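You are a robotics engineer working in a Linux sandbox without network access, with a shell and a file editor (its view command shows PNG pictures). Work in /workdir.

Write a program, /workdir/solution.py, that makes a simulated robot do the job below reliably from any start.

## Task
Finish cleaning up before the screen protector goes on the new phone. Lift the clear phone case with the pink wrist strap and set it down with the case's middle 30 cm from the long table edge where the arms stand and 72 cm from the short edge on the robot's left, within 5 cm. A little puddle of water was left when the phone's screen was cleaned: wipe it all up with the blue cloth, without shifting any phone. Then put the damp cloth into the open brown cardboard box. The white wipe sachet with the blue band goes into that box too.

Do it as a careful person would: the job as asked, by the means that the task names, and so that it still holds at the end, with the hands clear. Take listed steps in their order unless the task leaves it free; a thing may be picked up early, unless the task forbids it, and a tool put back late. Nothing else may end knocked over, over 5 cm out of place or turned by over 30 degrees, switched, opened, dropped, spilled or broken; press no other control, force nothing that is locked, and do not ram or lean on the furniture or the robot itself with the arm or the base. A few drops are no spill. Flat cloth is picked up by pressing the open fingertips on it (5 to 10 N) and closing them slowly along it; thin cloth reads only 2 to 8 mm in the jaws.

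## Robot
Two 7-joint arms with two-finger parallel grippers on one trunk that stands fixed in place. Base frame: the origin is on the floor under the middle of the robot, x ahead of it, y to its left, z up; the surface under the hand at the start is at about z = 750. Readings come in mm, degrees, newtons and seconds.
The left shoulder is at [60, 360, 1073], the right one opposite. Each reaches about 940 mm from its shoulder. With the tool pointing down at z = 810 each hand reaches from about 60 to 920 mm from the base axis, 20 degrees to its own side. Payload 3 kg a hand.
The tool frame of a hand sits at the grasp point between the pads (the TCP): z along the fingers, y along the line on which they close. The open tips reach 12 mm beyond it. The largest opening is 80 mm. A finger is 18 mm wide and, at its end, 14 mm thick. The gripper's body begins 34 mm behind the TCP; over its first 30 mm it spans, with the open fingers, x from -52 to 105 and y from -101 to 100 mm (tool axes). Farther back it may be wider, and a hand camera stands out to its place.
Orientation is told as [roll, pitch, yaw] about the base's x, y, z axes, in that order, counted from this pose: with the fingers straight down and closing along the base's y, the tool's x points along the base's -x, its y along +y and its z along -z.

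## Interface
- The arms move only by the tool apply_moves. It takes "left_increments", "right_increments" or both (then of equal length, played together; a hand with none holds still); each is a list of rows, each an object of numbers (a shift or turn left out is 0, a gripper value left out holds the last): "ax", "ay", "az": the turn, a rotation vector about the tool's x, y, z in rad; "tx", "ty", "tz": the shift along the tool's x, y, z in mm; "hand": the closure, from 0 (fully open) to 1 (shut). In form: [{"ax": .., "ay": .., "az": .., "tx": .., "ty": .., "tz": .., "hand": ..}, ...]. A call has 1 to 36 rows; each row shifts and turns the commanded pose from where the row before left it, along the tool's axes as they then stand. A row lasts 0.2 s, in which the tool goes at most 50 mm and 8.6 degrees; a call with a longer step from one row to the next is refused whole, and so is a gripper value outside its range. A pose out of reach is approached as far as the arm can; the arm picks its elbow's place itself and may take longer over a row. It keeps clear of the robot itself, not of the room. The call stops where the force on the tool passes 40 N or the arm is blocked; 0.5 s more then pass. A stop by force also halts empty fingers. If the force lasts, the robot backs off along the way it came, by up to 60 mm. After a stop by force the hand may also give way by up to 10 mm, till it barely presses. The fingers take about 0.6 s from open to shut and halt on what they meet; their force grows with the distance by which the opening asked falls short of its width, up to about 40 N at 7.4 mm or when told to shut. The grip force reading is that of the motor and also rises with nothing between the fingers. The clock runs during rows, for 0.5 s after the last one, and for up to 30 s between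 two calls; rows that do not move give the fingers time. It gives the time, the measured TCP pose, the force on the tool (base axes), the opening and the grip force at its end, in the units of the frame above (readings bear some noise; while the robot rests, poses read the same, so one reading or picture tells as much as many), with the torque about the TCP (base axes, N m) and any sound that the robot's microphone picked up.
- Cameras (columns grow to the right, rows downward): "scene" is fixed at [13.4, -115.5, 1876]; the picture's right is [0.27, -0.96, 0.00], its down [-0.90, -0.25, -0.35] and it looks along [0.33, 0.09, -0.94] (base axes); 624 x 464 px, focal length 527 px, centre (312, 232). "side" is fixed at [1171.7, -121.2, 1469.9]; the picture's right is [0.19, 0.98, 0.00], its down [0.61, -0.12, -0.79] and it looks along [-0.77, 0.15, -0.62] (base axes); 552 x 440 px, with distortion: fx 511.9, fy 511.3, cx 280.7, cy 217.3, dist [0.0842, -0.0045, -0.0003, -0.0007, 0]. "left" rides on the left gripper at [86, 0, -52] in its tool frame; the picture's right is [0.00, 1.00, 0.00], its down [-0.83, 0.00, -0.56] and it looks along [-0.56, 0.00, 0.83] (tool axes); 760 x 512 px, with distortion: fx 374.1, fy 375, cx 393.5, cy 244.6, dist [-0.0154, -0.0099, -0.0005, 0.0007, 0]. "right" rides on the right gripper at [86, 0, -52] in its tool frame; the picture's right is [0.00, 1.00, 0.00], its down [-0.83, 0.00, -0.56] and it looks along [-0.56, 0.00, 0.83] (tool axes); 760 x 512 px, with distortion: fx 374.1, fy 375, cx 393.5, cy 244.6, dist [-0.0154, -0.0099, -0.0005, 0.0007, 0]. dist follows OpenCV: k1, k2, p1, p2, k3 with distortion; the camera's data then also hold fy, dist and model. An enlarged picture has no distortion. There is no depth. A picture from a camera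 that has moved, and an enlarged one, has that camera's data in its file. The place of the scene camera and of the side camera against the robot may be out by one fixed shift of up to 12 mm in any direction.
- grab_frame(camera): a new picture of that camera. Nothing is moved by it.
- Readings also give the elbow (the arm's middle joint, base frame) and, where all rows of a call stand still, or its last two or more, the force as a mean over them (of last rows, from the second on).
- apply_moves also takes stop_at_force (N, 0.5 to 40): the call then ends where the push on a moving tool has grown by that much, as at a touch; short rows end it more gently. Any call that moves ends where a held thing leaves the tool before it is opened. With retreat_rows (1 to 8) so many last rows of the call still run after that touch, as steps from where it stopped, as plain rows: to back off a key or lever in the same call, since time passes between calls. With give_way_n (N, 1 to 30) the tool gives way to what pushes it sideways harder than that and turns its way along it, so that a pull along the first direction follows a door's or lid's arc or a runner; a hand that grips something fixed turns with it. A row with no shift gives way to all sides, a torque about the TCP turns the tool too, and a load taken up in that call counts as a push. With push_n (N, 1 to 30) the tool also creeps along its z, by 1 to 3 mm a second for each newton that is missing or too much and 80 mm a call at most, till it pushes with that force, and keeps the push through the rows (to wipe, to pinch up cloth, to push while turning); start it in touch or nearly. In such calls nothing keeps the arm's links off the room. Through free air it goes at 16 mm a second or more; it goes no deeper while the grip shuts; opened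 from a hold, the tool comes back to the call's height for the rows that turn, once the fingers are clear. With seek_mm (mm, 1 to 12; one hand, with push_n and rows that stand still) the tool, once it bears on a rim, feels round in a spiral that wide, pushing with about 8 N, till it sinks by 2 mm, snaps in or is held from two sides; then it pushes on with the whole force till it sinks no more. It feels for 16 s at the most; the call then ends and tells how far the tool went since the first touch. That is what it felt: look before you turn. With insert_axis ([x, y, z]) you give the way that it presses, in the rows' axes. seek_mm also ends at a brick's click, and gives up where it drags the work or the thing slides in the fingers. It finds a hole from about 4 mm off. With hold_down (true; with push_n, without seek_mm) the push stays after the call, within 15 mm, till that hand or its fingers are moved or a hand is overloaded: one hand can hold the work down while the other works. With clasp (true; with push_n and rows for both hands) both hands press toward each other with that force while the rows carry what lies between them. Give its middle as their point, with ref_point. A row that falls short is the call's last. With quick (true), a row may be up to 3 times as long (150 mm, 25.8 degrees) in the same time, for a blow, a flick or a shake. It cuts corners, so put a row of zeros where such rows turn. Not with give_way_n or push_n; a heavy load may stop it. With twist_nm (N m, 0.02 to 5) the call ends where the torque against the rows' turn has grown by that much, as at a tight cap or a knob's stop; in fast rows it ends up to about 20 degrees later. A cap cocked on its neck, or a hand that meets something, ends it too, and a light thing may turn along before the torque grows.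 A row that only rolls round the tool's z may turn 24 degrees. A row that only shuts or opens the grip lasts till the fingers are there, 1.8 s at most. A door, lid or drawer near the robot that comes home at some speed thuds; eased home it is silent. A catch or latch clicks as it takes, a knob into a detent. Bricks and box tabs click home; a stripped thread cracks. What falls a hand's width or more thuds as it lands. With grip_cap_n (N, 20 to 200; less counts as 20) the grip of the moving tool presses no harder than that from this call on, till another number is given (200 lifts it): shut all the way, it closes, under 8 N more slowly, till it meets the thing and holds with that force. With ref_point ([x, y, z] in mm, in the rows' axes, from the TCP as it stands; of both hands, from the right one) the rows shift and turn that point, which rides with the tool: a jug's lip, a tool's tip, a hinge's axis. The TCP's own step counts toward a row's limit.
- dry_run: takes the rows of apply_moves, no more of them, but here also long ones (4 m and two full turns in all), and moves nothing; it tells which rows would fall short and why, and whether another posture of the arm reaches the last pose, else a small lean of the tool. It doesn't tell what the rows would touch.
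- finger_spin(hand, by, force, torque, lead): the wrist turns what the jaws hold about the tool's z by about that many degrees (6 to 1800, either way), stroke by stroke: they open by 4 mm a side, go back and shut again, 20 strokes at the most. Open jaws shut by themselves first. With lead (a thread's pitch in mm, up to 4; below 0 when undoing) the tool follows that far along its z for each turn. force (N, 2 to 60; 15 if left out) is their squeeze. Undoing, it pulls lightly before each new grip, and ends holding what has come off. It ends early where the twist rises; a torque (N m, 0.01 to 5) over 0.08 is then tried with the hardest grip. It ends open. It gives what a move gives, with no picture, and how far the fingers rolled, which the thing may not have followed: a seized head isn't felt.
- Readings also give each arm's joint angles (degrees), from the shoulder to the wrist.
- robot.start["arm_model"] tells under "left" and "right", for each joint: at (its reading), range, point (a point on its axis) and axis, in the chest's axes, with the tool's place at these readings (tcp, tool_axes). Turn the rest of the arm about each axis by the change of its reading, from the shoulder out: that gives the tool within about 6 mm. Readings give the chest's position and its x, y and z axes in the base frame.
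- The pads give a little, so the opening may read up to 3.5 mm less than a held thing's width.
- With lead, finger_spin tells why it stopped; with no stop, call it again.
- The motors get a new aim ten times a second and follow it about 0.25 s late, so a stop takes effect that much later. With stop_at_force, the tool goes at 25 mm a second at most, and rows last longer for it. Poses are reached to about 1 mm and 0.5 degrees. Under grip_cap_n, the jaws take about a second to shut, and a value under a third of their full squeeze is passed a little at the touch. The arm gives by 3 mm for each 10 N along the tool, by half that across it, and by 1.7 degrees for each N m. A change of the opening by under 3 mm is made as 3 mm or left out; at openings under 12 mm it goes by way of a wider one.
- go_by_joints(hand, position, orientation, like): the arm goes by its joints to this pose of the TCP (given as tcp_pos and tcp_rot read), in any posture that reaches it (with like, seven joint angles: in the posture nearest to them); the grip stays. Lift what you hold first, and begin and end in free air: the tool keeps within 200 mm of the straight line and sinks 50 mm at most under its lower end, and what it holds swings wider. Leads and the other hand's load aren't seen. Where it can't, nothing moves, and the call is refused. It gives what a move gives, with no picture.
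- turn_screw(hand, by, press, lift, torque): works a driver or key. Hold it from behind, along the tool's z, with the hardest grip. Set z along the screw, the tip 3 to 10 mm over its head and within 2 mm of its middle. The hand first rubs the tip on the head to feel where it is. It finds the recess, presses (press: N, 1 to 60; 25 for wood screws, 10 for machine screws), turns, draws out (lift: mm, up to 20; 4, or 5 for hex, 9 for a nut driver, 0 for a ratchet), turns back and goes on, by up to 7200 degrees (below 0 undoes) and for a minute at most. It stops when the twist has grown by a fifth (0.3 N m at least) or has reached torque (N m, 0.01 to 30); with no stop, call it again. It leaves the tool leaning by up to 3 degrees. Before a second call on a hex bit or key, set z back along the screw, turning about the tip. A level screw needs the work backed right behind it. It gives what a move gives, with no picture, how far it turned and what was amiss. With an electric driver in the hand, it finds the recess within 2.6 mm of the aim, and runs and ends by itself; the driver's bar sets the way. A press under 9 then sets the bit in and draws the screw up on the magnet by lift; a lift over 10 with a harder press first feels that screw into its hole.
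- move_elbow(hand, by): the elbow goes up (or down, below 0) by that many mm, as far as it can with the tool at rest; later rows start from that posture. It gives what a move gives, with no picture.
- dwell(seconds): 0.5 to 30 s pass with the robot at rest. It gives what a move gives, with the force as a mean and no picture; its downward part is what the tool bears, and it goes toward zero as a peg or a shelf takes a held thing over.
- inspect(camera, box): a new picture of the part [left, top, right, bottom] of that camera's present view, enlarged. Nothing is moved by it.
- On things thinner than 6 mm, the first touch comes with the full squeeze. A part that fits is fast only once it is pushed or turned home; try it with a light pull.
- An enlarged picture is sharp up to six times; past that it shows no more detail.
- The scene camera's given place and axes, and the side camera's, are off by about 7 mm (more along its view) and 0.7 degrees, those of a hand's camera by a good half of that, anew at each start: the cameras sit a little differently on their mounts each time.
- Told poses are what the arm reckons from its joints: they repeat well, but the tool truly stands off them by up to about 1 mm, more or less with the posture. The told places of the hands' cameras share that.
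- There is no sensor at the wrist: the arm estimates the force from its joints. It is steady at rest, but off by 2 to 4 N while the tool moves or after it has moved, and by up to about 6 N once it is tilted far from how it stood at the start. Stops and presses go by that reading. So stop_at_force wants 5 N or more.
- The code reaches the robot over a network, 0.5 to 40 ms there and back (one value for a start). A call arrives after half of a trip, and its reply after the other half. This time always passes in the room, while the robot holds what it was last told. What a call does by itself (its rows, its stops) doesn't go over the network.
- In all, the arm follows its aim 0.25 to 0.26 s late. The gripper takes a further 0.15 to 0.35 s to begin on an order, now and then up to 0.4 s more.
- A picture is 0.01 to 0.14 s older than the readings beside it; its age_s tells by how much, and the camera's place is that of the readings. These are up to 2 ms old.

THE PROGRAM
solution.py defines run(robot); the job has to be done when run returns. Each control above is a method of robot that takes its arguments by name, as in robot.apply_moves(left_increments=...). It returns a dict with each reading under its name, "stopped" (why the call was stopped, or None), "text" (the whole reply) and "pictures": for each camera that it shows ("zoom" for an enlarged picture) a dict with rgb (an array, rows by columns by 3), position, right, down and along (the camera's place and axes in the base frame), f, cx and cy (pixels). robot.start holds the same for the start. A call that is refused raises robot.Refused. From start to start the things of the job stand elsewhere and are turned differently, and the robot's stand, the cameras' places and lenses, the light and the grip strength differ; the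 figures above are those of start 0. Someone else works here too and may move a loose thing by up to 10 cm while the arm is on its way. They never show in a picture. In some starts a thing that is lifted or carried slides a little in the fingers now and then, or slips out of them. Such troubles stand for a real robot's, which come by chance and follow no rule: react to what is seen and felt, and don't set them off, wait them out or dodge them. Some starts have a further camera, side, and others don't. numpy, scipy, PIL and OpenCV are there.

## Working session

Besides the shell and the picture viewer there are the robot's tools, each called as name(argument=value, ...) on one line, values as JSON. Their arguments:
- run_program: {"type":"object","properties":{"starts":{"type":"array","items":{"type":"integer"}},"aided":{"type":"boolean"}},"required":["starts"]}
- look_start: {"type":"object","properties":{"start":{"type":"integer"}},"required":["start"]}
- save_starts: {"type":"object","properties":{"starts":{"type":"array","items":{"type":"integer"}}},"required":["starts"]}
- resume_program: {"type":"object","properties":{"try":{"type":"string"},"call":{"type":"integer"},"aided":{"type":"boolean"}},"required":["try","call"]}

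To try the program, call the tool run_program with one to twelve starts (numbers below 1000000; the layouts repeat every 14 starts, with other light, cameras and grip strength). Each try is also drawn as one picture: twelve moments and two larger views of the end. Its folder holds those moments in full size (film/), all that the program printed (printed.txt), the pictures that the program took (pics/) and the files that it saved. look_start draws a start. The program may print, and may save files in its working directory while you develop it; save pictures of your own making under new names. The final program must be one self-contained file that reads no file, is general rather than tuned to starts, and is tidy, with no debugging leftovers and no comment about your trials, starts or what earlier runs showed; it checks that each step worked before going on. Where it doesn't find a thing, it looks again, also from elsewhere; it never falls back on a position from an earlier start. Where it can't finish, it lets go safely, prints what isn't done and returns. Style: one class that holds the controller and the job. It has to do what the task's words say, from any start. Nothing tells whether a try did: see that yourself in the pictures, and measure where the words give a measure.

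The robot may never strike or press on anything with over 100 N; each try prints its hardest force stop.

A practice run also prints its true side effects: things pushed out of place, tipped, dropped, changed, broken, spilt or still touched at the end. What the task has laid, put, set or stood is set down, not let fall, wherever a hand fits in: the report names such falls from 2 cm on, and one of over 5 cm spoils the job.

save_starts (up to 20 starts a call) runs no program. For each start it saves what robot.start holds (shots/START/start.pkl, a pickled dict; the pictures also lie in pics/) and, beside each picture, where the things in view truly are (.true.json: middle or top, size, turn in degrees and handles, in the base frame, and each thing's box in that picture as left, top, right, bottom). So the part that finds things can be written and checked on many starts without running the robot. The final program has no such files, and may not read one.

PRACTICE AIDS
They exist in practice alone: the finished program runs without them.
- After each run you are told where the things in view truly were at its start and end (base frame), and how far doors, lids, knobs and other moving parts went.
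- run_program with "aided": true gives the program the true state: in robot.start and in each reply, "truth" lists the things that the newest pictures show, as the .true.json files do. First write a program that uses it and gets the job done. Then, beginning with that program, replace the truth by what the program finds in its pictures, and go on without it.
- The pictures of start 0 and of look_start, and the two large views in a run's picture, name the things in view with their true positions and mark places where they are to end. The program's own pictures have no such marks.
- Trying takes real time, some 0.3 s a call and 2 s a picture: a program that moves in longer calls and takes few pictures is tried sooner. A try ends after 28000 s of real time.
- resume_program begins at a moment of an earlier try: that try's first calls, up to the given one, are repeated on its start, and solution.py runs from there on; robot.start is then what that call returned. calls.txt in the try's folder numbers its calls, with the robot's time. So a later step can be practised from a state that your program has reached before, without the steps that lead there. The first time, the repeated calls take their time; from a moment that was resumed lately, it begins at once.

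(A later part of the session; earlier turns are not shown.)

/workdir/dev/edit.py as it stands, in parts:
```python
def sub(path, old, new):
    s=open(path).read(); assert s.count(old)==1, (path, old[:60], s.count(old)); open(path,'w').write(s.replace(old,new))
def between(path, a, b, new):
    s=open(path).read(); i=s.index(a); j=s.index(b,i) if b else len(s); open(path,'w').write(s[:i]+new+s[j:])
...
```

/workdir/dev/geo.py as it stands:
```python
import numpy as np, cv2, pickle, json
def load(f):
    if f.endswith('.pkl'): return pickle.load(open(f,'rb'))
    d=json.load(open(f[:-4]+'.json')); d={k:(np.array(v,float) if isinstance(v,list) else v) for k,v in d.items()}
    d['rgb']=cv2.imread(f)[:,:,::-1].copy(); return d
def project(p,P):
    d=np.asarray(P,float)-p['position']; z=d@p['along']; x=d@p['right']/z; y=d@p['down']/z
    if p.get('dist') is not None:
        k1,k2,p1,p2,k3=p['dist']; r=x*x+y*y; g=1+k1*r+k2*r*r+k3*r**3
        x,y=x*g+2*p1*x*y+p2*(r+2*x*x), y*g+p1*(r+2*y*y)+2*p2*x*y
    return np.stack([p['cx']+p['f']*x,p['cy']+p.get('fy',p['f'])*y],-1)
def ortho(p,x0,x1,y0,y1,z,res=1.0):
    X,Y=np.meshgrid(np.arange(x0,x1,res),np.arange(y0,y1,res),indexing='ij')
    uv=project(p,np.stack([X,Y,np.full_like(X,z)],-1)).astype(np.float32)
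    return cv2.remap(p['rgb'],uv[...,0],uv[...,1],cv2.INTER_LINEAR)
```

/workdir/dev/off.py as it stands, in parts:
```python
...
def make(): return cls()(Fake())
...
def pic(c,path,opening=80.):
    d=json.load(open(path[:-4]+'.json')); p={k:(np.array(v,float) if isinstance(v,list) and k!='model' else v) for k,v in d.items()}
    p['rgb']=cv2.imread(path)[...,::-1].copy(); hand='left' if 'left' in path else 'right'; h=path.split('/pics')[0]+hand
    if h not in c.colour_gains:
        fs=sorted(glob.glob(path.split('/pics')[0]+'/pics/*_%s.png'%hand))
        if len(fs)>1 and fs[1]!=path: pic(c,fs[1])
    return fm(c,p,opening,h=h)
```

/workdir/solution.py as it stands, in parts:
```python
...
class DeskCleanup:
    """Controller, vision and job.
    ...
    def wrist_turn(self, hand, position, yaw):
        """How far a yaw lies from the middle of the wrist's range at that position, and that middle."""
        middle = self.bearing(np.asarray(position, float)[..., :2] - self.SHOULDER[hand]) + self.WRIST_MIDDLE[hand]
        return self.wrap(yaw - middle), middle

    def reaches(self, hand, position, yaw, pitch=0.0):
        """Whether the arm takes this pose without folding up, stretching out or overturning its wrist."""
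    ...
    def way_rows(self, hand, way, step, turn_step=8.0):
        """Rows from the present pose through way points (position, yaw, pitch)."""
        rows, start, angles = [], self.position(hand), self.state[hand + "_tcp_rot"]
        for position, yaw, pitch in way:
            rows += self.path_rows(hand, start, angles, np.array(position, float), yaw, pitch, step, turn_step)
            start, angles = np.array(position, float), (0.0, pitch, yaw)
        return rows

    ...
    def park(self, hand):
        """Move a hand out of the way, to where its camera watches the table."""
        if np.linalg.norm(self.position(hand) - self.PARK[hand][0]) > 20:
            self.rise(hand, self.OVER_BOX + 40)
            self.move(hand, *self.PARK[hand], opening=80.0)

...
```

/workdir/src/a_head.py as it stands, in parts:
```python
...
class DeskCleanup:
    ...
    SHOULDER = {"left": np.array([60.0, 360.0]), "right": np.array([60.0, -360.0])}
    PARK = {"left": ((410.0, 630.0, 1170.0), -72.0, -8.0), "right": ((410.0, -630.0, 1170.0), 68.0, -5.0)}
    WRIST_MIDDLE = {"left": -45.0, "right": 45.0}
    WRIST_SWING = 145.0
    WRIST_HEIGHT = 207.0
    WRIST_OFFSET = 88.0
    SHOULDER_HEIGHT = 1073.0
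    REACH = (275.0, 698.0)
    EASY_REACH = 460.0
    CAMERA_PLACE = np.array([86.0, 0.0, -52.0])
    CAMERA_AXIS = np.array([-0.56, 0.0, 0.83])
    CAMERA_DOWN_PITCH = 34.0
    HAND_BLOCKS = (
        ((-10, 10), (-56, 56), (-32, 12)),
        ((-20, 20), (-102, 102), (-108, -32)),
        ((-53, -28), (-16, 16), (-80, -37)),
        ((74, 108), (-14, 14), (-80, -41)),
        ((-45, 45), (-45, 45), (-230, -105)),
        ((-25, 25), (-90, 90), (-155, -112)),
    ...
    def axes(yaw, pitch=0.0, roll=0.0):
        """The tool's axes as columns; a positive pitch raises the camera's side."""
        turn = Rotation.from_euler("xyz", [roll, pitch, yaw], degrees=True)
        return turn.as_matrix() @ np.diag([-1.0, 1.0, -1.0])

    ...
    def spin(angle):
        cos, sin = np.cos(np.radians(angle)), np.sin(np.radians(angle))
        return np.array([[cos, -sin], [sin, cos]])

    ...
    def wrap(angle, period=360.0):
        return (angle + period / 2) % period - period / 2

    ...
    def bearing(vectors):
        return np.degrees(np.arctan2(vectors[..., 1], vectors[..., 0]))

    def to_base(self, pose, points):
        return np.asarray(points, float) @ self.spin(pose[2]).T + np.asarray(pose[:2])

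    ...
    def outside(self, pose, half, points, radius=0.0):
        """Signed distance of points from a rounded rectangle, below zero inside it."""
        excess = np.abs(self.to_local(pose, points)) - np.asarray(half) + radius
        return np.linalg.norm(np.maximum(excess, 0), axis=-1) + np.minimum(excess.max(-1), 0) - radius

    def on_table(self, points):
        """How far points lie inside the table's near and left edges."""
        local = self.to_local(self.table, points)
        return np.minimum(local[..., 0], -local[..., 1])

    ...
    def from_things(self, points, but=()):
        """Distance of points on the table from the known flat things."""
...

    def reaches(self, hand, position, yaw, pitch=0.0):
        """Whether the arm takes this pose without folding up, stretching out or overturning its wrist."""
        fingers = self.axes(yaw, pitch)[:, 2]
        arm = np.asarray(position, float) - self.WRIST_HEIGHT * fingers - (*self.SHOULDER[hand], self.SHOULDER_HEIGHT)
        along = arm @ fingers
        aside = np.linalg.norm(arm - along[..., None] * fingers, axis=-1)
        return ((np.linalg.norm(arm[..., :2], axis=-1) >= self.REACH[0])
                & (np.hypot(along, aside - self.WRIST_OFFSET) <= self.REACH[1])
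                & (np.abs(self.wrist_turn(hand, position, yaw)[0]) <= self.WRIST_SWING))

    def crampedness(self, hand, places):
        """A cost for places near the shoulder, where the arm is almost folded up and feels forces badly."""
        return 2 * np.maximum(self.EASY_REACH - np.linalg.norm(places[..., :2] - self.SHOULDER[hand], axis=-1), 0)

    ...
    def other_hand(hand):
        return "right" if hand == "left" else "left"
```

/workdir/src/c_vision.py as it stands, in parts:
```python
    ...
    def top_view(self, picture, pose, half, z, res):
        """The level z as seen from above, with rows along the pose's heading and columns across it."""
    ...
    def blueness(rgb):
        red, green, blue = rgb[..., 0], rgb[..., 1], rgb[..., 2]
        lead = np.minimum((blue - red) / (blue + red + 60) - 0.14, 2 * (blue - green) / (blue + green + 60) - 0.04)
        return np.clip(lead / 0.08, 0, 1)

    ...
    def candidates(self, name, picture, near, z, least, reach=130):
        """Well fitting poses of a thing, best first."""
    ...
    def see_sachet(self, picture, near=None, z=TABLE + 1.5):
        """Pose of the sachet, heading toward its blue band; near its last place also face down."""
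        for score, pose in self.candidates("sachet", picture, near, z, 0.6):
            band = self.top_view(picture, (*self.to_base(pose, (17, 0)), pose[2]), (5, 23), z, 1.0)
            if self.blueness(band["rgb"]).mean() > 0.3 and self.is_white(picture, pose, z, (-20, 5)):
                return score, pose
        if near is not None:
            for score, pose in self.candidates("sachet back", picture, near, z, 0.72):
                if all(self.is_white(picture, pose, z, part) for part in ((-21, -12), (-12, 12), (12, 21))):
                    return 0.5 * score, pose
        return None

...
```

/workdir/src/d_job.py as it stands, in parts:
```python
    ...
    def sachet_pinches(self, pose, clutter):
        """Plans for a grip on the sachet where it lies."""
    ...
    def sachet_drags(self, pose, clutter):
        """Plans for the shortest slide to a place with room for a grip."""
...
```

View /workdir/view/m1.png

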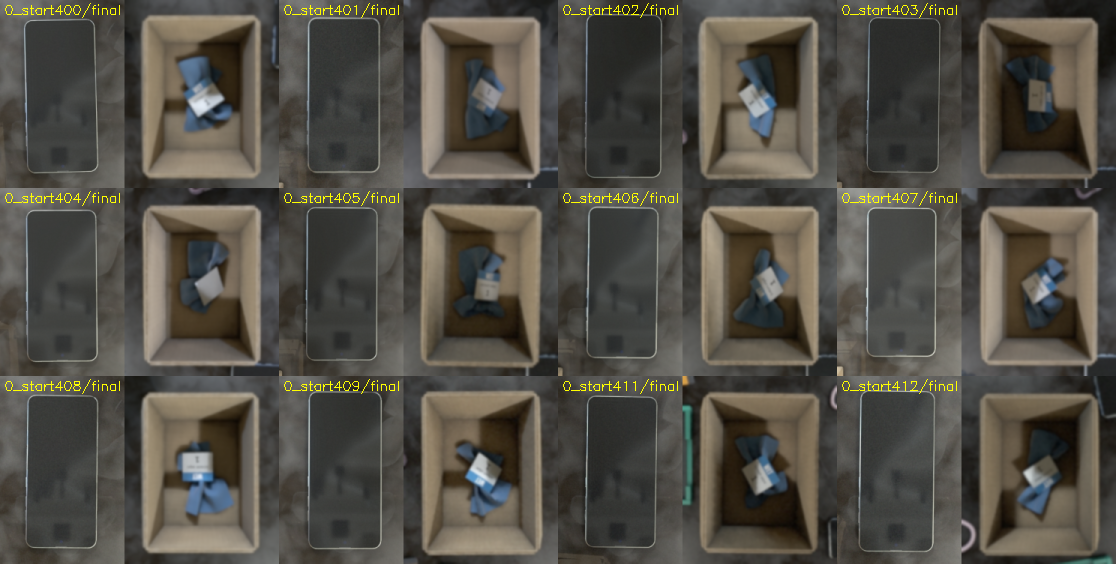

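```bash
cd /workdir && for s in 405 406 412 404; do echo == $s; grep -n -A30 'find(sachet' runs/040_start$s/trace.txt | cut -c1-200 | head -22; done; ls runs/040_start408; grep -n -i -e 'short' -e 'reach' runs/040_start408/calls.txt | head -20 | cut -c1-400
```

```text
== 405
32:230 find(sachet) -> ([363.4, -51.1, 241.5],pic)
33-230 workable ('right', '((363.4,-51.1,762.0),421.5,0.0)', '((363.4,-51.1,910.0),421.5,0.0)')
34-235 ! hover RuntimeError('the sachet has been moved') 
35:243 find(sachet) -> ([387.4, 22.9, 237.0],pic)
36-248 workable ('left', '((387.4,22.9,762.0),237.0,0.0)', '((387.4,22.9,910.0),237.0,0.0)')
37-253 hover(left,sachet) -> [387.4, 22.9, 235.5]
38-259 touch_down -> 762.3 F[-0.2, 0.0, -1.2] z762.3
39-    J [25, 27, 16, 140, -27, 16, -59]
40-261 take(left,sachet) -> None open 54.0
41-269 see_box -> None was [622.0, -20.0, 90.5]
42-    J [33, 33, 2, 96, -1, 52, -55]
43-269 hover_over_box -> None [622.0, -20.0, 90.5]
44-286 see_box -> [622.0, -20.0, 91.5] was [622.0, -20.0, 90.5]
45-286 shows_in_box(sachet) -> True
46-291 find(case) -> ([556.5, -280.5, -149.8],pic)
== 406
32:233 find(sachet) -> ([282.2, -117.9, 334.5],pic)
33-238 workable ('left', '((282.2,-117.9,762.0),604.5,0.0)', '((282.2,-117.9,910.0),604.5,0.0)')
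34-245 ! hover RuntimeError('the sachet has been moved') 
35:260 find(sachet) -> ([355.2, -154.9, 333.0],pic)
36-264 workable ('left', '((355.2,-154.9,762.0),513.0,0.0)', '((355.2,-154.9,910.0),513.0,0.0)')
37-271 hover(left,sachet) -> [355.2, -154.9, 333.0]
38-276 touch_down -> 763.5 F[0.4, 2.0, 2.4] z763.5
39-    J [37, 40, 22, 114, -28, 31, -128]
40-278 take(left,sachet) -> None open 54.2
41-286 see_box -> [573.0, -5.0, 85.0] was [571.0, -19.0, 90.0]
42-    J [32, 26, 6, 108, -4, 47, -111]
43-286 hover_over_box -> None [571.0, -19.0, 90.0]
44-303 see_box -> [571.0, -18.0, 90.0] was [571.0, -19.0, 90.0]
45-303 shows_in_box(sachet) -> True
46-307 find(case) -> ([500.1, -268.9, -180.0],pic)
== 412
32:224 find(sachet) -> ([348.3, -186.3, 340.0],pic)
33-228 workable ('left', '((348.3,-186.3,762.0),610.0,0.0)', '((348.3,-186.3,910.0),610.0,0.0)')
34-234 hover(left,sachet) -> None
35:250 find(sachet) -> ([348.3, -185.3, 340.0],pic)
36-255 workable ('left', '((348.3,-185.3,762.0),610.0,0.0)', '((348.3,-185.3,910.0),610.0,0.0)')
37-262 hover(left,sachet) -> None
38:278 find(sachet) -> ([348.3, -186.3, 340.0],pic)
39-283 workable ('left', '((348.3,-186.3,762.0),610.0,0.0)', '((348.3,-186.3,910.0),610.0,0.0)')
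40-289 hover(left,sachet) -> None
41-295 touch_down -> 762.0 F[-1.5, -1.5, 0.3] z762.0
42-    J [64, 40, -2, 110, 2, 30, -49]
43-297 take(left,sachet) -> None open 49.0
44-305 see_box -> None was [561.0, -25.0, -12.5]
45-    J [53, 26, -17, 108, 11, 47, -42]
46-305 hover_over_box -> None [561.0, -25.0, -12.5]
47-322 see_box -> [560.0, -26.0, -11.5] was [561.0, -25.0, -12.5]
48-322 shows_in_box(sachet) -> True
49-327 find(case) -> ([499.9, -287.5, 30.2],pic)
== 404
39:277 find(sachet) -> ([374.8, -164.5, 293.0],pic)
40-282 workable ('left', '((374.8,-164.5,762.0),563.0,0.0)', '((374.8,-164.5,910.0),563.0,0.0)')
41-288 hover(left,sachet) -> [375.8, -162.5, 294.5]
42-294 touch_down -> 762.1 F[-0.3, -0.1, 2.4] z762.1
43-    J [75, 41, -16, 110, 20, 31, -110]
44-296 take(left,sachet) -> None open 49.1
45-306 ! play RuntimeError('the sachet slipped out of the fingers') {'left': ([586.0, -131.4, 911.4], 0.0), 'right': ([408.0, -629.0, 1171.3], 80.0)}
46-306 ! move RuntimeError('the sachet slipped out of the fingers') 
47-     at [586.0, -131.4, 911.4] [0.2, 0.3, -118.9] aim ((592.0,-132.0,910.0),242.0,0.0,30.0,None) J [68, 45, -33, 83, 26, 60, -89] 
48-306 ! hover_over_box RuntimeError('the sachet slipped out of the fingers') 
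49-323 see_box -> [592.0, -133.0, 92.0] was [592.0, -132.0, 92.0]
50-323 shows_in_box(sachet) -> True
51-323 has_fallen_in(sachet) -> True
52-325 find(case) -> ([553.4, -373.1, -160.0],pic)
box1.pkl
box6.pkl
box7.pkl
calls.txt
film
film.png
final.png
pics
printed.txt
screens.png
solution.py
trace.txt
water2.pkl
water3.pkl
water4.pkl
water5.pkl
```

```bash
cd /workdir && grep -n '' runs/040_start412/calls.txt | awk -F'[ :]' '{print}' | sed -n '105,135p' | cut -c1-200; ls runs/040_start412/pics | grep png | tail -15; echo; sed -n '140,165p' runs/040_start408/calls.txt | cut -c1-260
```

```text
105:105 234.4 s apply_moves
106:106 234.4 s grab_frame
107:107 236.1 s apply_moves
108:108 237.3 s dwell
109:109 238.8 s apply_moves
110:110 240.5 s apply_moves
111:111 241.6 s apply_moves
112:112 246.1 s apply_moves
113:113 250.0 s apply_moves
114:114 250.0 s grab_frame
115:115 251.2 s apply_moves
116:116 254.8 s apply_moves
117:117 254.8 s dry_run
118:118 260.1 s apply_moves
119:119 261.8 s apply_moves
120:120 261.9 s grab_frame
121:121 263.4 s apply_moves
122:122 264.6 s dwell
123:123 266.6 s apply_moves
124:124 268.4 s apply_moves
125:125 269.5 s apply_moves
126:126 274.0 s apply_moves
127:127 277.8 s apply_moves
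128:128 277.9 s grab_frame
129:129 279.7 s apply_moves
130:130 282.6 s apply_moves
131:131 282.6 s dry_run
132:132 287.1 s apply_moves
133:133 288.8 s apply_moves
134:134 288.9 s grab_frame
135:135 290.9 s apply_moves
110_zoom.png
114_left.png
121_right.png
124_right.png
126_right.png
133_left.png
142_right.png
149_left.png
158_right.png
165_left.png
174_right.png
184_right.png
186_right.png
190_left.png
191_zoom.png

140 313.0 s apply_moves
141 314.2 s dwell
142 315.8 s apply_moves
143 317.7 s apply_moves
144 319.0 s apply_moves
145 322.1 s go_by_joints
146 324.8 s apply_moves
147 327.5 s apply_moves
148 327.5 s grab_frame
149 329.5 s apply_moves
150 329.6 s grab_frame
151 330.7 s apply_moves
152 333.4 s apply_moves
153 333.4 s dry_run
154 338.7 s apply_moves
155 340.4 s apply_moves
156 340.4 s grab_frame
157 341.7 s apply_moves
158 342.9 s dwell
159 344.4 s apply_moves
160 346.1 s apply_moves
161 347.3 s apply_moves
162 352.4 s apply_moves
163 353.1 s apply_moves
164 356.0 s apply_moves
165 356.0 s grab_frame
```

```bash
cd /workdir && ls runs/040_start412/pics | grep png | tr '\n' ' '; python3 dev/mont.py view/m1.png 2 0.9 runs/040_start412/pics/133_left.png runs/040_start412/pics/126_right.png; cat dev/mont.py; ls dev
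```

```text
000_left.png 000_right.png 000_scene.png 000_side.png 004_left.png 006_left.png 010_right.png 012_right.png 015_right.png 019_left.png 022_left.png 027_left.png 054_right.png 057_right.png 062_left.png 063_zoom.png 065_left.png 073_right.png 089_right.png 090_zoom.png 109_right.png 110_zoom.png 114_left.png 121_right.png 124_right.png 126_right.png 133_left.png 142_right.png 149_left.png 158_right.png 165_left.png 174_right.png 184_right.png 186_right.png 190_left.png 191_zoom.png import sys, cv2, numpy as np
out, cols, scale = sys.argv[1], int(sys.argv[2]), float(sys.argv[3])
ims=[cv2.imread(f) for f in sys.argv[4:]]
h=max(i.shape[0] for i in ims); w=max(i.shape[1] for i in ims)
o=[]
for f,i in zip(sys.argv[4:],ims):
    c=np.zeros((h,w,3),np.uint8); c[:i.shape[0],:i.shape[1]]=i
    c=cv2.resize(c,None,fx=scale,fy=scale,interpolation=cv2.INTER_AREA if scale<1 else cv2.INTER_CUBIC)
    p=f.split('/'); cv2.putText(c,(p[-2][-10:]+'/' if len(p)>1 else '')+p[-1][:-4],(4,14),0,0.45,(0,255,255),1); o.append(c)
while len(o)%cols: o.append(o[0]*0)
cv2.imwrite(out,np.vstack([np.hstack(o[i:i+cols]) for i in range(0,len(o),cols)]))
base.py
e1.py
e10.py
e11.py
e12.py
e13.py
e14.py
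e15.py
e2.py
e3.py
e4.py
e5.py
e6.py
e7.py
e8.py
e9.py
edit.py
f1.py
f2.py
fit.py
geo.py
mont.py
odd.sh
off.py
show.sh
solution_023.py
solution_036.py
solution_040.py
t1.py
t10.py
t11.py
t12.py
t13.py
t14.py
t15.py
t16.py
t17.py
t18.py
t19.py
t2.py
t20.py
t21.py
t22.py
t23.py
t24.py
t25.py
t26.py
t27.py
t28.py
t3.py
t4.py
t5.py
t6.py
t7.py
t8.py
t9.py
trace.py
```

View /workdir/view/m1.png

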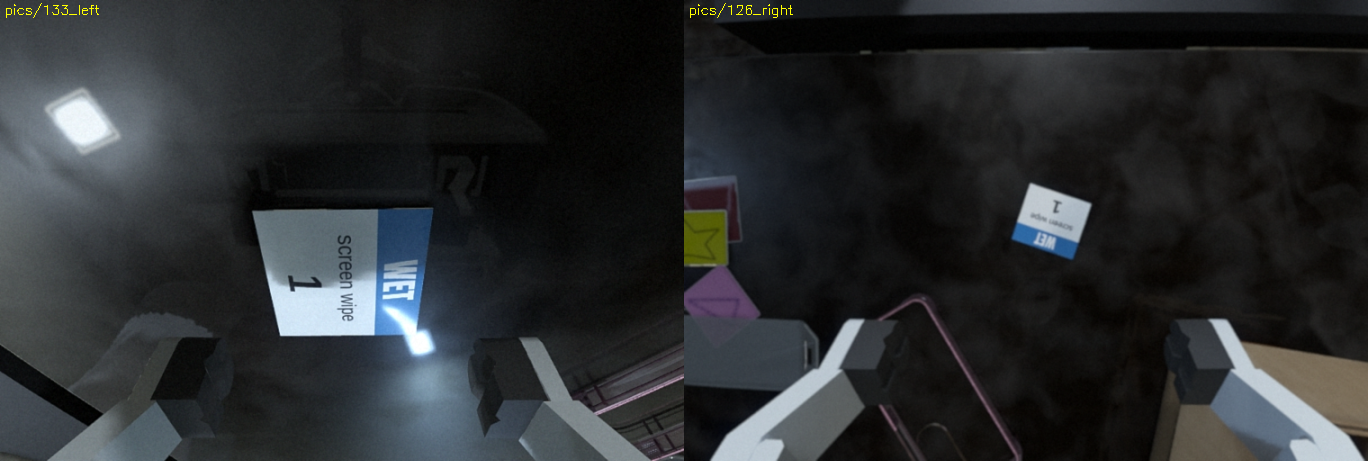

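```bash
cd /workdir && cat dev/base.py; cat dev/t23.py; cat runs/040_start412/pics/133_left.json
```

```text
import numpy as np, cv2, pickle, os
from scipy.spatial.transform import Rotation as Rot
R0 = np.diag([-1.0, 1.0, -1.0])
def ori(yaw=0, pitch=0, roll=0):
    return Rot.from_euler('xyz', [roll, pitch, yaw], degrees=True).as_matrix() @ R0
class B:
    def __init__(s, robot):
        s.r = robot; s.last = robot.start; s.cmd = {}; s.n = 0; s.truth = {}
        s.note(robot.start)
        for h in ('left', 'right'): s.cmd[h] = s.pose(h)
    def note(s, r):
        if 'left_tcp_pos' in r: s.last = r
        t = r.get('truth')
        if t:
            if isinstance(t, dict): t = t.get('things', t)
            try:
                for a in t: s.truth[a['name']] = a
            except Exception as e: print('truth', type(t), str(t)[:500])
        return r
    def pose(s, h):
        a = s.last[h + '_tcp_rot']
        return np.array(s.last[h + '_tcp_pos'], float), ori(a[2], a[1], a[0])
    def rows(s, p0, Ra, p1, Rb, step=45, turn=8):
        rv = Rot.from_matrix(Ra.T @ Rb).as_rotvec()
        n = int(max(1, np.ceil(np.linalg.norm(p1 - p0) / step), np.ceil(np.degrees(np.linalg.norm(rv)) / turn)))
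        out = []; R = Ra
        for i in range(n):
            t = R.T @ (p1 - p0) / n; a = rv / n
            out.append(dict(tx=float(t[0]), ty=float(t[1]), tz=float(t[2]), ax=float(a[0]), ay=float(a[1]), az=float(a[2])))
            R = R @ Rot.from_rotvec(a).as_matrix()
        return out
    def do(s, h, rows, **kw):
        r = s.note(s.r.apply_moves(**{h + '_increments': rows}, **kw))
        return r
    def go(s, h, p, R=None, hand=None, step=45, turn=8, show=True, **kw):
        p0, Ra = s.pose(h)
        if R is None: R = Ra
        rows = s.rows(p0, Ra, np.array(p, float), R, step, turn)
        if hand is not None: rows[0]['hand'] = hand
        for i in range(0, len(rows), 36):
            r = s.do(h, rows[i:i + 36], **kw)
            if r['stopped']: break
        if show: s.show(h, 'go %s' % np.round(p, 1))
        return r
    def show(s, h, tag=''):
        r = s.last
        print(tag, '->', r['clock'], r[h + '_tcp_pos'], r[h + '_tcp_rot'], 'F', r[h + '_contact_force'], 'open', r[h + '_opening'], r[h + '_grip_force'], r['stopped'] or '')
    def pic(s, cam, name=None, box=None):
        r = s.note(s.r.grab_frame(camera=cam) if box is None else s.r.inspect(camera=cam, box=box))
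        p = r['pictures'][cam if box is None else 'zoom']
        if name: pickle.dump(p, open(name + '.pkl', 'wb')); cv2.imwrite(name + '.png', p['rgb'][:, :, ::-1])
        return p
    def view(s, h, target, dist, yaw=0, tilt=0):
        R = ori(yaw, 34 - tilt)
        along = R @ np.array([-0.56, 0, 0.83])
        cam = np.array(target, float) - along * dist
        return s.go(h, cam - R @ np.array([86., 0, -52]), R)
    def grip(s, h, opening, n=1, **kw):
        c0 = 1 - s.last[h + '_opening'] / 80; c1 = 1 - opening / 80
        rows = [dict(hand=float(np.clip(c0 + (c1 - c0) * (i + 1) / n, 0, 1))) for i in range(n)]
        r = s.do(h, rows, **kw); s.show(h, 'grip %s' % opening); return r
    def touch(s, h, depth, f=5, step=1.0):
        p, R = s.pose(h)
        return s.go(h, p - [0, 0, depth], R, step=step, stop_at_force=f)
    def rel(s, h, d, **kw):
        p, R = s.pose(h)
        return s.go(h, p + np.array(d, float), R, **kw)
    def zoom(s, cam, p, half, name):
        c = s.r.start['pictures'][cam]
        d = np.array(p) - c['position']; z = d @ c['along']
        u = c['cx'] + c['f'] * (d @ c['right']) / z; v = c['cy'] + c['f'] * (d @ c['down']) / z
        k = c['f'] * half / z; H, W = c['rgb'].shape[:2]
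        return s.pic(cam, name, [int(max(0, u - k * 1.25)), int(max(0, v - k)), int(min(W, u + k * 1.25)), int(min(H, v + k))])
    def tr(s, *names):
        for n in names:
            t = s.truth.get(n, {}); print('   truth', n, {k: v for k, v in t.items() if k in ('centre', 'yaw', 'tilt', 'foot_top_z', 'top_z', 'own_corners')})
import sys; sys.path.insert(0,'dev')
from off import *
from multiprocessing import Pool
def one(d):
    c=make(); cv2.setNumThreads(1)
    fs=sorted(glob.glob(d+'/pics/*_left.png'))[1:3]+sorted(glob.glob(d+'/pics/*_right.png'))[1:3]
    ps=[pic(c,f) for f in fs]
    c.table=c.see_table(ps); b=c.see_box(ps)
    s=d[5:].ljust(13)+'T%d,%d,%.1f'%tuple(c.table)+(' B%d,%d,%d'%tuple(b) if b is not None else ' BNONE')
    for name in ('case','phone','cloth','sachet'):
        best=(0,(0,0,0)); n=0
        for p in ps:
            if best[0]>=c.SURE[name]: break
            r=c.see(name,p); n+=1
            if r and r[0]>best[0]: best=r
        s+=' %s%d %.2f %d,%d'%(name[:2],n,best[0],*(best[1][:2]-(c.table[:2]-(200,450))*(name!='sachet')))
    return s
with Pool(2) as P:
    for s in P.imap(one,sys.argv[1:]): print(s)
{"position": [379.7, -106.5, 840.5], "right": [0.9388, -0.3445, 0.0018], "down": [-0.2851, -0.7744, 0.5648], "along": [-0.1932, -0.5307, -0.8252], "f": 374.1, "cx": 393.5, "cy": 244.6, "fy": 375.0, "dist": [-0.0154, -0.0099, -0.0005, 0.0007, 0], "model": "radial", "age_s": 0.032}
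```

```bash
cd /workdir && cat dev/off.py; cat > dev/t29.py <<'E'
import sys; sys.path.insert(0,'dev')
from off import *
c=make(); c.table=np.array([200,450,0.])
d='runs/040_start412/pics/'
pic(c,d+'004_left.png'); print(c.colour_gains)
p=pic(c,d+'133_left.png')
near=np.array([348.3,-186.3,340]); z=751.5
for score,pose in c.candidates('sachet',p,near,z,0.3):
    band=c.top_view(p,(*c.to_base(pose,(17,0)),pose[2]),(5,23),z,1.0)
    view=c.top_view(p,pose,(40,40),z,1.0); along,across=view['grid'][...,0],np.abs(view['grid'][...,1])
    face=np.median(view['rgb'][(along>-20)&(along<5)&(across<22)],axis=0)
    around=np.percentile(view['rgb'].mean(-1)[np.abs(view['grid']).max(-1)>33],30)
    print(score,pose,c.blueness(band['rgb']).mean(),face,around,np.median(band['rgb'].reshape(-1,3),axis=0))
E
python3 dev/t29.py
```

```text
import sys, glob, json, pickle, time, numpy as np, cv2
sys.path.insert(0,'/workdir/dev')
from geo import load
from scipy.spatial.transform import Rotation as Rot
def cls():
    ns={}; exec(''.join(open(f).read() for f in sorted(glob.glob('/workdir/src/[a-z]_*.py'))),ns); return ns['DeskCleanup']
class Fake: start={'left_joint angles':[0]*7,'right_joint angles':[0]*7}; Refused=ValueError
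def make(): return cls()(Fake())
def fm(c,p,opening=80.,ref=None,h='h'):
    "finger mask from the camera's own pose"
    q=ref or p
    A=np.stack([q['right'],q['down'],q['along']],1); B=np.array([[0,1,0],[-.83,0,-.56],[-.56,0,.83]]).T
    U,_,V=np.linalg.svd(A@B.T); R=U@V; pos=q['position']-R@np.array([86,0,-52.])
    e=Rot.from_matrix(R@np.diag([-1.,1,-1])).as_euler('xyz',degrees=True)
    c.grips={}; c.state={h+'_tcp_pos':pos,h+'_tcp_rot':list(e),h+'_opening':opening}
    return c.prepare(p,h)
def data(s): 
    d=glob.glob(f'/workdir/runs/01[56]_start{s}')[0]; return d,json.load(open(d+'/truth.json'))
def pic(c,path,opening=80.):
    d=json.load(open(path[:-4]+'.json')); p={k:(np.array(v,float) if isinstance(v,list) and k!='model' else v) for k,v in d.items()}
    p['rgb']=cv2.imread(path)[...,::-1].copy(); hand='left' if 'left' in path else 'right'; h=path.split('/pics')[0]+hand
    if h not in c.colour_gains:
        fs=sorted(glob.glob(path.split('/pics')[0]+'/pics/*_%s.png'%hand))
        if len(fs)>1 and fs[1]!=path: pic(c,fs[1])
    return fm(c,p,opening,h=h)
{'runs/040_start412left': array([1.09828014, 1.0581561 , 1.        ])}
0.557361 [ 350.3 -185.3  340. ] 0.5578313 [108.553085 120.82398  122.662796] 23.688442 [117.62066 159.60533 193.06116]
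0.39405262 [ 385.3 -196.3  163. ] 0.6767591 [28.477844 31.090298 33.405464] 15.976405 [ 94.42114 137.15863 172.22832]
```

```bash
cd /workdir && cat > dev/e16.py <<'E'


def run(robot):
    import pickle
    c = DeskCleanup(robot)
    c.park('left'); c.park('right')
    out = []
    for hand, sgn, xs, ys in (('left', 1, range(250, 451, 50), range(-100, -421, -64)), ('right', 1, range(250, 411, 40), range(-200, -441, -80))):
      for x in xs:
        for y in ys:
            for yaw in range(0, 360, 45):
                level = (x, y, c.ON_TABLE)
                way = [(level, yaw, 0.0), (level, yaw, 32.0), ((x, y, c.ON_TABLE + 25), yaw, 32.0), ((x, y, 910), yaw, 0.0)]
                model = bool(c.reaches(hand, level, yaw) & c.reaches(hand, level, yaw, 32.0))
                if abs(c.wrist_turn(hand, level, yaw)[0]) > 150: continue
                rows = c.way_rows(hand, [((x, y, c.OVER_BOX), yaw, 0.0), *way], 1000.0, 100.0)
                try: t = robot.dry_run(**{hand + '_increments': rows})['text']
                except robot.Refused as e: t = 'fall short refused ' + str(e)
                out.append((hand, x, y, yaw, model, 'fall short' not in t, t))
    pickle.dump(out, open('map.pkl', 'wb'))
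E
cat src/[a-z]_*.py dev/e16.py > solution.py
```

```text
(no output)
```

resume_program(try="040_start408", call=12)

```text
start 408: the program ran to its end; ended at 28 s after 323 calls; force stops 0; side effects: none; picture: runs/041_start408/film.png
truly, at the start (base frame, mm): clear phone case middle [572.0, 234.0, 758.0], turned -133.0 degrees; clear middle patch top [500.0, -370.0, 750.0], turned -90.0 degrees; wet wipe sachet middle [335.0, -318.0, 751.0], turned -86.0 degrees; open cardboard box middle [536.0, -150.0, 815.0], turned -175.0 degrees; microfibre cloth middle [344.0, 218.0, 751.0], its own corners [[262.0, 288.0, 751.0], [274.0, 141.0, 751.0], [421.0, 149.0, 751.0], [409.0, 296.0, 751.0]], 100% lying open; strap collar middle [647.0, 158.0, 756.0], turned to -0.8 degrees (shut -95.0, open 95.0); felt squeegee middle [759.0, -285.0, 753.0], turned -78.0 degrees; wrist strap middle [643.0, 103.0, 754.0]; blue phone middle [800.0, 225.0, 755.0], turned -9.0 degrees; silicone phone case middle [800.0, 225.0, 755.0], turned -9.0 degrees; screen protector middle [536.0, 254.0, 751.0], turned -170.0 degrees; backing film middle [540.0, 255.0, 751.0], turned -170.0 degrees; paper sleeve middle [534.0, 269.0, 752.0]; dry wipe sachet middle [835.0, 55.0, 751.0], turned -100.0 degrees; card holder middle [461.0, -557.0, 752.0], turned -92.0 degrees; fitting tray middle [785.0, -120.0, 756.0], turned -2.0 degrees
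truly, at the end (base frame, mm): clear phone case middle [572.0, 234.0, 758.0], turned -133.0 degrees; clear middle patch top [500.0, -370.0, 750.0], turned -90.0 degrees; wet wipe sachet middle [335.0, -318.0, 751.0], turned -86.0 degrees; open cardboard box middle [536.0, -150.0, 815.0], turned -175.0 degrees; microfibre cloth middle [344.0, 218.0, 751.0], its own corners [[262.0, 288.0, 751.0], [274.0, 141.0, 751.0], [421.0, 149.0, 751.0], [409.0, 296.0, 751.0]], 100% lying open; circle card middle [400.0, -603.0, 750.0], turned -90.0 degrees; clear wrapper middle [433.0, -683.0, 752.0]; star card middle [359.0, -613.0, 751.0], turned -90.0 degrees; triangle card middle [419.0, -581.0, 751.0], turned -54.0 degrees; card holder middle [461.0, -557.0, 752.0], turned -92.0 degrees; trapezium card middle [336.0, -591.0, 750.0], turned -86.0 degrees; square card middle [300.0, -708.0, 750.0], turned -80.0 degrees
truly, parts that move: strap collar turns from -95 (shut) to 95 (open) degrees: -0.8 at the start, -0.8 to -0.8 on the way, -0.8 at the end
```

```bash
cd /workdir && cat > dev/t30.py <<'E'
import sys,re; sys.path.insert(0,'dev')
from off import *
c=make()
out=pickle.load(open('runs/041_start408/map.pkl','rb'))
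for hand in ('left','right'):
  rows=[]
  for h,x,y,yaw,model,ok,t in out:
    if h!=hand or not model: continue
    w=np.array([x,y,762.])-207*c.axes(yaw,32)[:,2]
    w0=np.array([x,y,762.])-207*c.axes(yaw,0)[:,2]
    o=c.SHOULDER[c.other_hand(h)]
    rows.append((round(min(np.linalg.norm(w[:2]-o),np.linalg.norm(w0[:2]-o))) if h=='left' else round(min(np.linalg.norm(w[:2]-c.SHOULDER[h]),np.linalg.norm(w0[:2]-c.SHOULDER[h]))),round(float(c.bearing(w[:2]-c.SHOULDER[h]))),round(w[0]),round(w[1]),x,y,yaw,ok,t))
  rows.sort()
  print(hand,len(rows),'model ok;',sum(r[7] for r in rows),'dry ok')
  for r in rows:
    if not r[7] or r[0]<240: print(r[:8], '' if r[7] else re.sub(r'\s+',' ',r[8])[:130])
print(sum(ok and not m for _,_,_,_,m,ok,_ in out),'dry ok but model not')
print([ (h[0],x,y,yaw) for h,x,y,yaw,m,ok,_ in out if ok and not m and h=='right'])
E
python3 dev/t30.py
```

```text
left 111 model ok; 100 dry ok
(80, -84, 140, -356, 250, -356, 180, False) left hand would fall short: row 3, 4, 5, 6, 7 (row 3: the arm would meet the other arm; short by 43.0 mm and 5.0 degrees; no clear
(105, -83, 140, -292, 250, -292, 180, False) left hand would fall short: row 5, 6, 7 (row 5: the arm would meet the other arm; short by 0.0 mm and 3.0 degrees; another posture
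(113, -81, 172, -370, 250, -292, 225, False) left hand would fall short: row 3, 4, 5 (row 3: the arm would meet the other arm; short by 0.0 mm and 4.0 degrees; no clear postur
(125, -80, 172, -306, 250, -228, 225, False) left hand would fall short: row 5 (row 5: the arm would meet the other arm; short by 123.0 mm and 32.0 degrees; another posture of
(130, -80, 190, -356, 300, -356, 180, False) left hand would fall short: row 7 (row 7: the arm would meet the other arm; short by 87.0 mm and 23.0 degrees; another posture of 
(139, -80, 172, -278, 250, -356, 135, False) left hand would fall short: row 3, 4, 5, 6, 7 (row 3: the arm would meet the other arm; short by 32.0 mm and 5.0 degrees; no clear
(147, -79, 190, -292, 300, -292, 180, True) 
(155, -82, 140, -228, 250, -228, 180, False) left hand would fall short: row 7 (row 7: the arm would meet the other arm; short by 122.0 mm and 32.0 degrees; another posture of
(163, -79, 172, -242, 250, -164, 225, True) 
(163, -77, 222, -370, 300, -292, 225, False) left hand would fall short: row 5 (row 5: the arm would meet the other arm; short by 113.0 mm and 29.0 degrees; another posture of
(171, -76, 222, -306, 300, -228, 225, True) 
(180, -76, 240, -356, 350, -356, 180, True) 
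(182, -76, 222, -278, 300, -356, 135, True) 
(184, -79, 172, -214, 250, -292, 135, False) left hand would fall short: row 5, 6, 7 (row 5: the arm would meet the robot's body; short by 1.0 mm and 32.0 degrees; another pos
(185, -78, 190, -228, 300, -228, 180, True) 
(191, -75, 250, -338, 250, -228, 270, False) left hand would fall short: row 4 (row 4: the arm would meet the other arm; short by 11.0 mm and 0.0 degrees; another posture of t
(193, -75, 240, -292, 350, -292, 180, True) 
(201, -75, 222, -242, 300, -164, 225, True) 
(202, -65, 360, -292, 250, -292, 0, False) left hand would fall short: row 2 (row 2: the arm would meet the robot's body; short by 20.0 mm and 0.0 degrees; no clear posture 
(209, -73, 250, -274, 250, -164, 270, True) 
(212, -81, 140, -164, 250, -164, 180, True) 
(213, -74, 272, -370, 350, -292, 225, True) 
(214, -78, 172, -178, 250, -100, 225, True) 
(218, -74, 222, -214, 300, -292, 135, True) 
(219, -72, 272, -306, 350, -228, 225, True) 
(223, -73, 240, -228, 350, -228, 180, True) 
(228, -72, 272, -278, 350, -356, 135, True) 
(231, -78, 172, -150, 250, -228, 135, True) 
(231, -68, 328, -306, 250, -228, 315, True) 
(231, -63, 360, -228, 250, -228, 0, True) 
(235, -76, 190, -164, 300, -164, 180, True) 
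right 60 model ok; 60 dry ok
30 dry ok but model not
[('r', 330, -200, 180), ('r', 330, -280, 135), ('r', 330, -360, 0), ('r', 330, -360, 45), ('r', 330, -360, 90), ('r', 330, -360, 270), ('r', 330, -360, 315), ('r', 330, -440, 90), ('r', 370, -200, 180), ('r', 370, -280, 270), ('r', 370, -360, 135), ('r', 370, -440, 135), ('r', 410, -280, 270), ('r', 410, -440, 135)]
```

```bash
cd /workdir && python3 - <<'E'
exec(open('dev/edit.py').read())
sub(A,'''    EASY_REACH = 460.0
''','''    EASY_REACH = 460.0
    SHOULDER_ROOM = 225.0
''')
between(A,'    def reaches(','    def crampedness','''    def reaches(self, hand, position, yaw, pitch=0.0):
        """Whether the arm takes this pose without folding up, stretching out, overturning or meeting the other."""
        fingers = self.axes(yaw, pitch)[:, 2]
        wrist = np.asarray(position, float) - self.WRIST_HEIGHT * fingers
        arm = wrist - (*self.SHOULDER[hand], self.SHOULDER_HEIGHT)
        along = arm @ fingers
        aside = np.linalg.norm(arm - along[..., None] * fingers, axis=-1)
        room = np.linalg.norm(wrist[..., :2] - self.SHOULDER[self.other_hand(hand)], axis=-1)
        return ((np.linalg.norm(arm[..., :2], axis=-1) >= self.REACH[0]) & (room >= self.SHOULDER_ROOM)
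                & (np.hypot(along, aside - self.WRIST_OFFSET) <= self.REACH[1])
                & (np.abs(self.wrist_turn(hand, position, yaw)[0]) <= self.WRIST_SWING))

''')
sub(C,'''self.candidates("sachet", picture, near, z, 0.6):''','''self.candidates("sachet", picture, near, z, 0.6 if near is None else 0.48):''')
E
cat dev/edit.py; sed -n '/def reaches/,/def fits/p' src/a_head.py; awk 'length>120' src/*.py
cat > dev/t31.py <<'E'
import sys,re; sys.path.insert(0,'dev')
from off import *
from multiprocessing import Pool
L={8:((542,-120,3),(291,-172,14),(200,350),-130),10:((513,-101,-5),(277,91,-10),(250,400),120),11:((623,-120,90),(465,-164,34),(250,350),90),
2:((536,-150,5),(335,-318,4),(200,350),-110),3:((601,-104,7),(316,-48,-50),(250,400),110),5:((661,21,87),(362,-218,-1),(250,450),30),6:((561,-24,-12),(348,-186,-19),(200,450),-60),
9:((573,-120,90),(431,-66,82),(200,350),-100),12:((595,-132,92),(376,-163,-67),(250,350),110),13:((623,-20,90),(363,-49,61),(250,450),120),0:((573,-20,90),(282,-119,-26),(200,450),90),1:((573,-120,90),(259,-184,3),(200,350),-150)}
def setup(k):
    c=make(); b,s,t,ch=L[k]; c.box=np.array(b,float); c.table=np.array([*t,0.])
    c.places={'phone':np.array([t[0]+200,t[1]-300,0.]),'case':np.array([t[0]+300,t[1]-720,ch+90.])}
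    return c,np.array(s,float)
clut={'mask':np.zeros((2,2),bool),'origin':np.zeros(2)}
def plan(c,s):
    out=[]
    for _ in range(3):
        c.places['sachet']=s
        p=sorted(c.sachet_pinches(s,clut),key=lambda p:p[0])
        if p: return out+['pinch %s yaw %d cost %d (%d)'%(p[0][1],c.wrap(p[0][2][0][1]),p[0][0],len(p))]
        p=sorted(c.sachet_drags(s,clut),key=lambda p:p[0])
        if not p: return out+['NONE']
        sh=p[0][2][1][0]-p[0][2][0][0]; out.append('drag %s %d,%d'%(p[0][1],*sh[:2])); s=s+sh
    return out+['NONE']
def one(k):
    cv2.setNumThreads(1)
    c,s=setup(k); txt='%d %s %s'%(k,s[:2],plan(c,s))
    rng=np.random.default_rng(k); n=0; none=[]; drags=0
    for i in range(25):
        a=rng.uniform(0,360); q=s+(*(c.spin(a)[:,0]*rng.uniform(60,100)),rng.uniform(-10,10))
        if c.outside(c.box,c.BOX_RIM,q[:2])<35 or c.on_table(q[:2])<35 or c.from_things(q[:2],but=('sachet',))<32: continue
        r=plan(c,q); n+=1; drags+=len(r)>1
        if r[-1]=='NONE': none.append((np.round(q).tolist(),r))
    return txt+' | moved: %d, with drags %d, none %s'%(n,drags,none)
with Pool(2) as P:
    for s in P.imap(one,sorted(L)): print(s,flush=True)
E
time python3 dev/t31.py
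```

```text
def sub(path, old, new):
    s=open(path).read(); assert s.count(old)==1, (path, old[:60], s.count(old)); open(path,'w').write(s.replace(old,new))
def between(path, a, b, new):
    s=open(path).read(); i=s.index(a); j=s.index(b,i) if b else len(s); open(path,'w').write(s[:i]+new+s[j:])
A,B,C,D=('/workdir/src/%s.py'%n for n in ('a_head','b_motion','c_vision','d_job'))
    def reaches(self, hand, position, yaw, pitch=0.0):
        """Whether the arm takes this pose without folding up, stretching out, overturning or meeting the other."""
        fingers = self.axes(yaw, pitch)[:, 2]
        wrist = np.asarray(position, float) - self.WRIST_HEIGHT * fingers
        arm = wrist - (*self.SHOULDER[hand], self.SHOULDER_HEIGHT)
        along = arm @ fingers
        aside = np.linalg.norm(arm - along[..., None] * fingers, axis=-1)
        room = np.linalg.norm(wrist[..., :2] - self.SHOULDER[self.other_hand(hand)], axis=-1)
        return ((np.linalg.norm(arm[..., :2], axis=-1) >= self.REACH[0]) & (room >= self.SHOULDER_ROOM)
                & (np.hypot(along, aside - self.WRIST_OFFSET) <= self.REACH[1])
                & (np.abs(self.wrist_turn(hand, position, yaw)[0]) <= self.WRIST_SWING))

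    def crampedness(self, hand, places):
        """A cost for places near the shoulder, where the arm is almost folded up and feels forces badly."""
        return 2 * np.maximum(self.EASY_REACH - np.linalg.norm(places[..., :2] - self.SHOULDER[hand], axis=-1), 0)

    def fits(self, hand, position, yaw, pitch=0.0, margin=BOX_MARGIN):
0 [ 282. -119.] ['pinch left yaw -26 cost 116 (5)'] | moved: 17, with drags 3, none []
1 [ 259. -184.] ['pinch left yaw 3 cost 123 (1)'] | moved: 19, with drags 1, none []
2 [ 335. -318.] ['pinch right yaw -86 cost 393 (1)'] | moved: 24, with drags 17, none []
3 [316. -48.] ['pinch left yaw -140 cost 107 (7)'] | moved: 17, with drags 4, none []
5 [ 362. -218.] ['pinch left yaw -91 cost 103 (5)'] | moved: 20, with drags 0, none []
6 [ 348. -186.] ['pinch left yaw -109 cost 108 (5)'] | moved: 22, with drags 8, none []
8 [ 291. -172.] ['pinch left yaw -76 cost 125 (3)'] | moved: 13, with drags 7, none []
9 [431. -66.] ['drag right -90,40', 'pinch right yaw 82 cost 56 (2)'] | moved: 14, with drags 10, none []
10 [277.  91.] ['pinch right yaw 170 cost 112 (3)'] | moved: 9, with drags 4, none []
11 [ 465. -164.] ['drag right -60,110', 'pinch right yaw 124 cost 19 (4)'] | moved: 14, with drags 10, none []
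12 [ 376. -163.] ['pinch left yaw -157 cost 130 (3)'] | moved: 25, with drags 14, none []
13 [363. -49.] ['pinch right yaw 61 cost 57 (6)'] | moved: 22, with drags 5, none []
real	1m37.160s
user	2m44.550s
sys	0m21.696s
```

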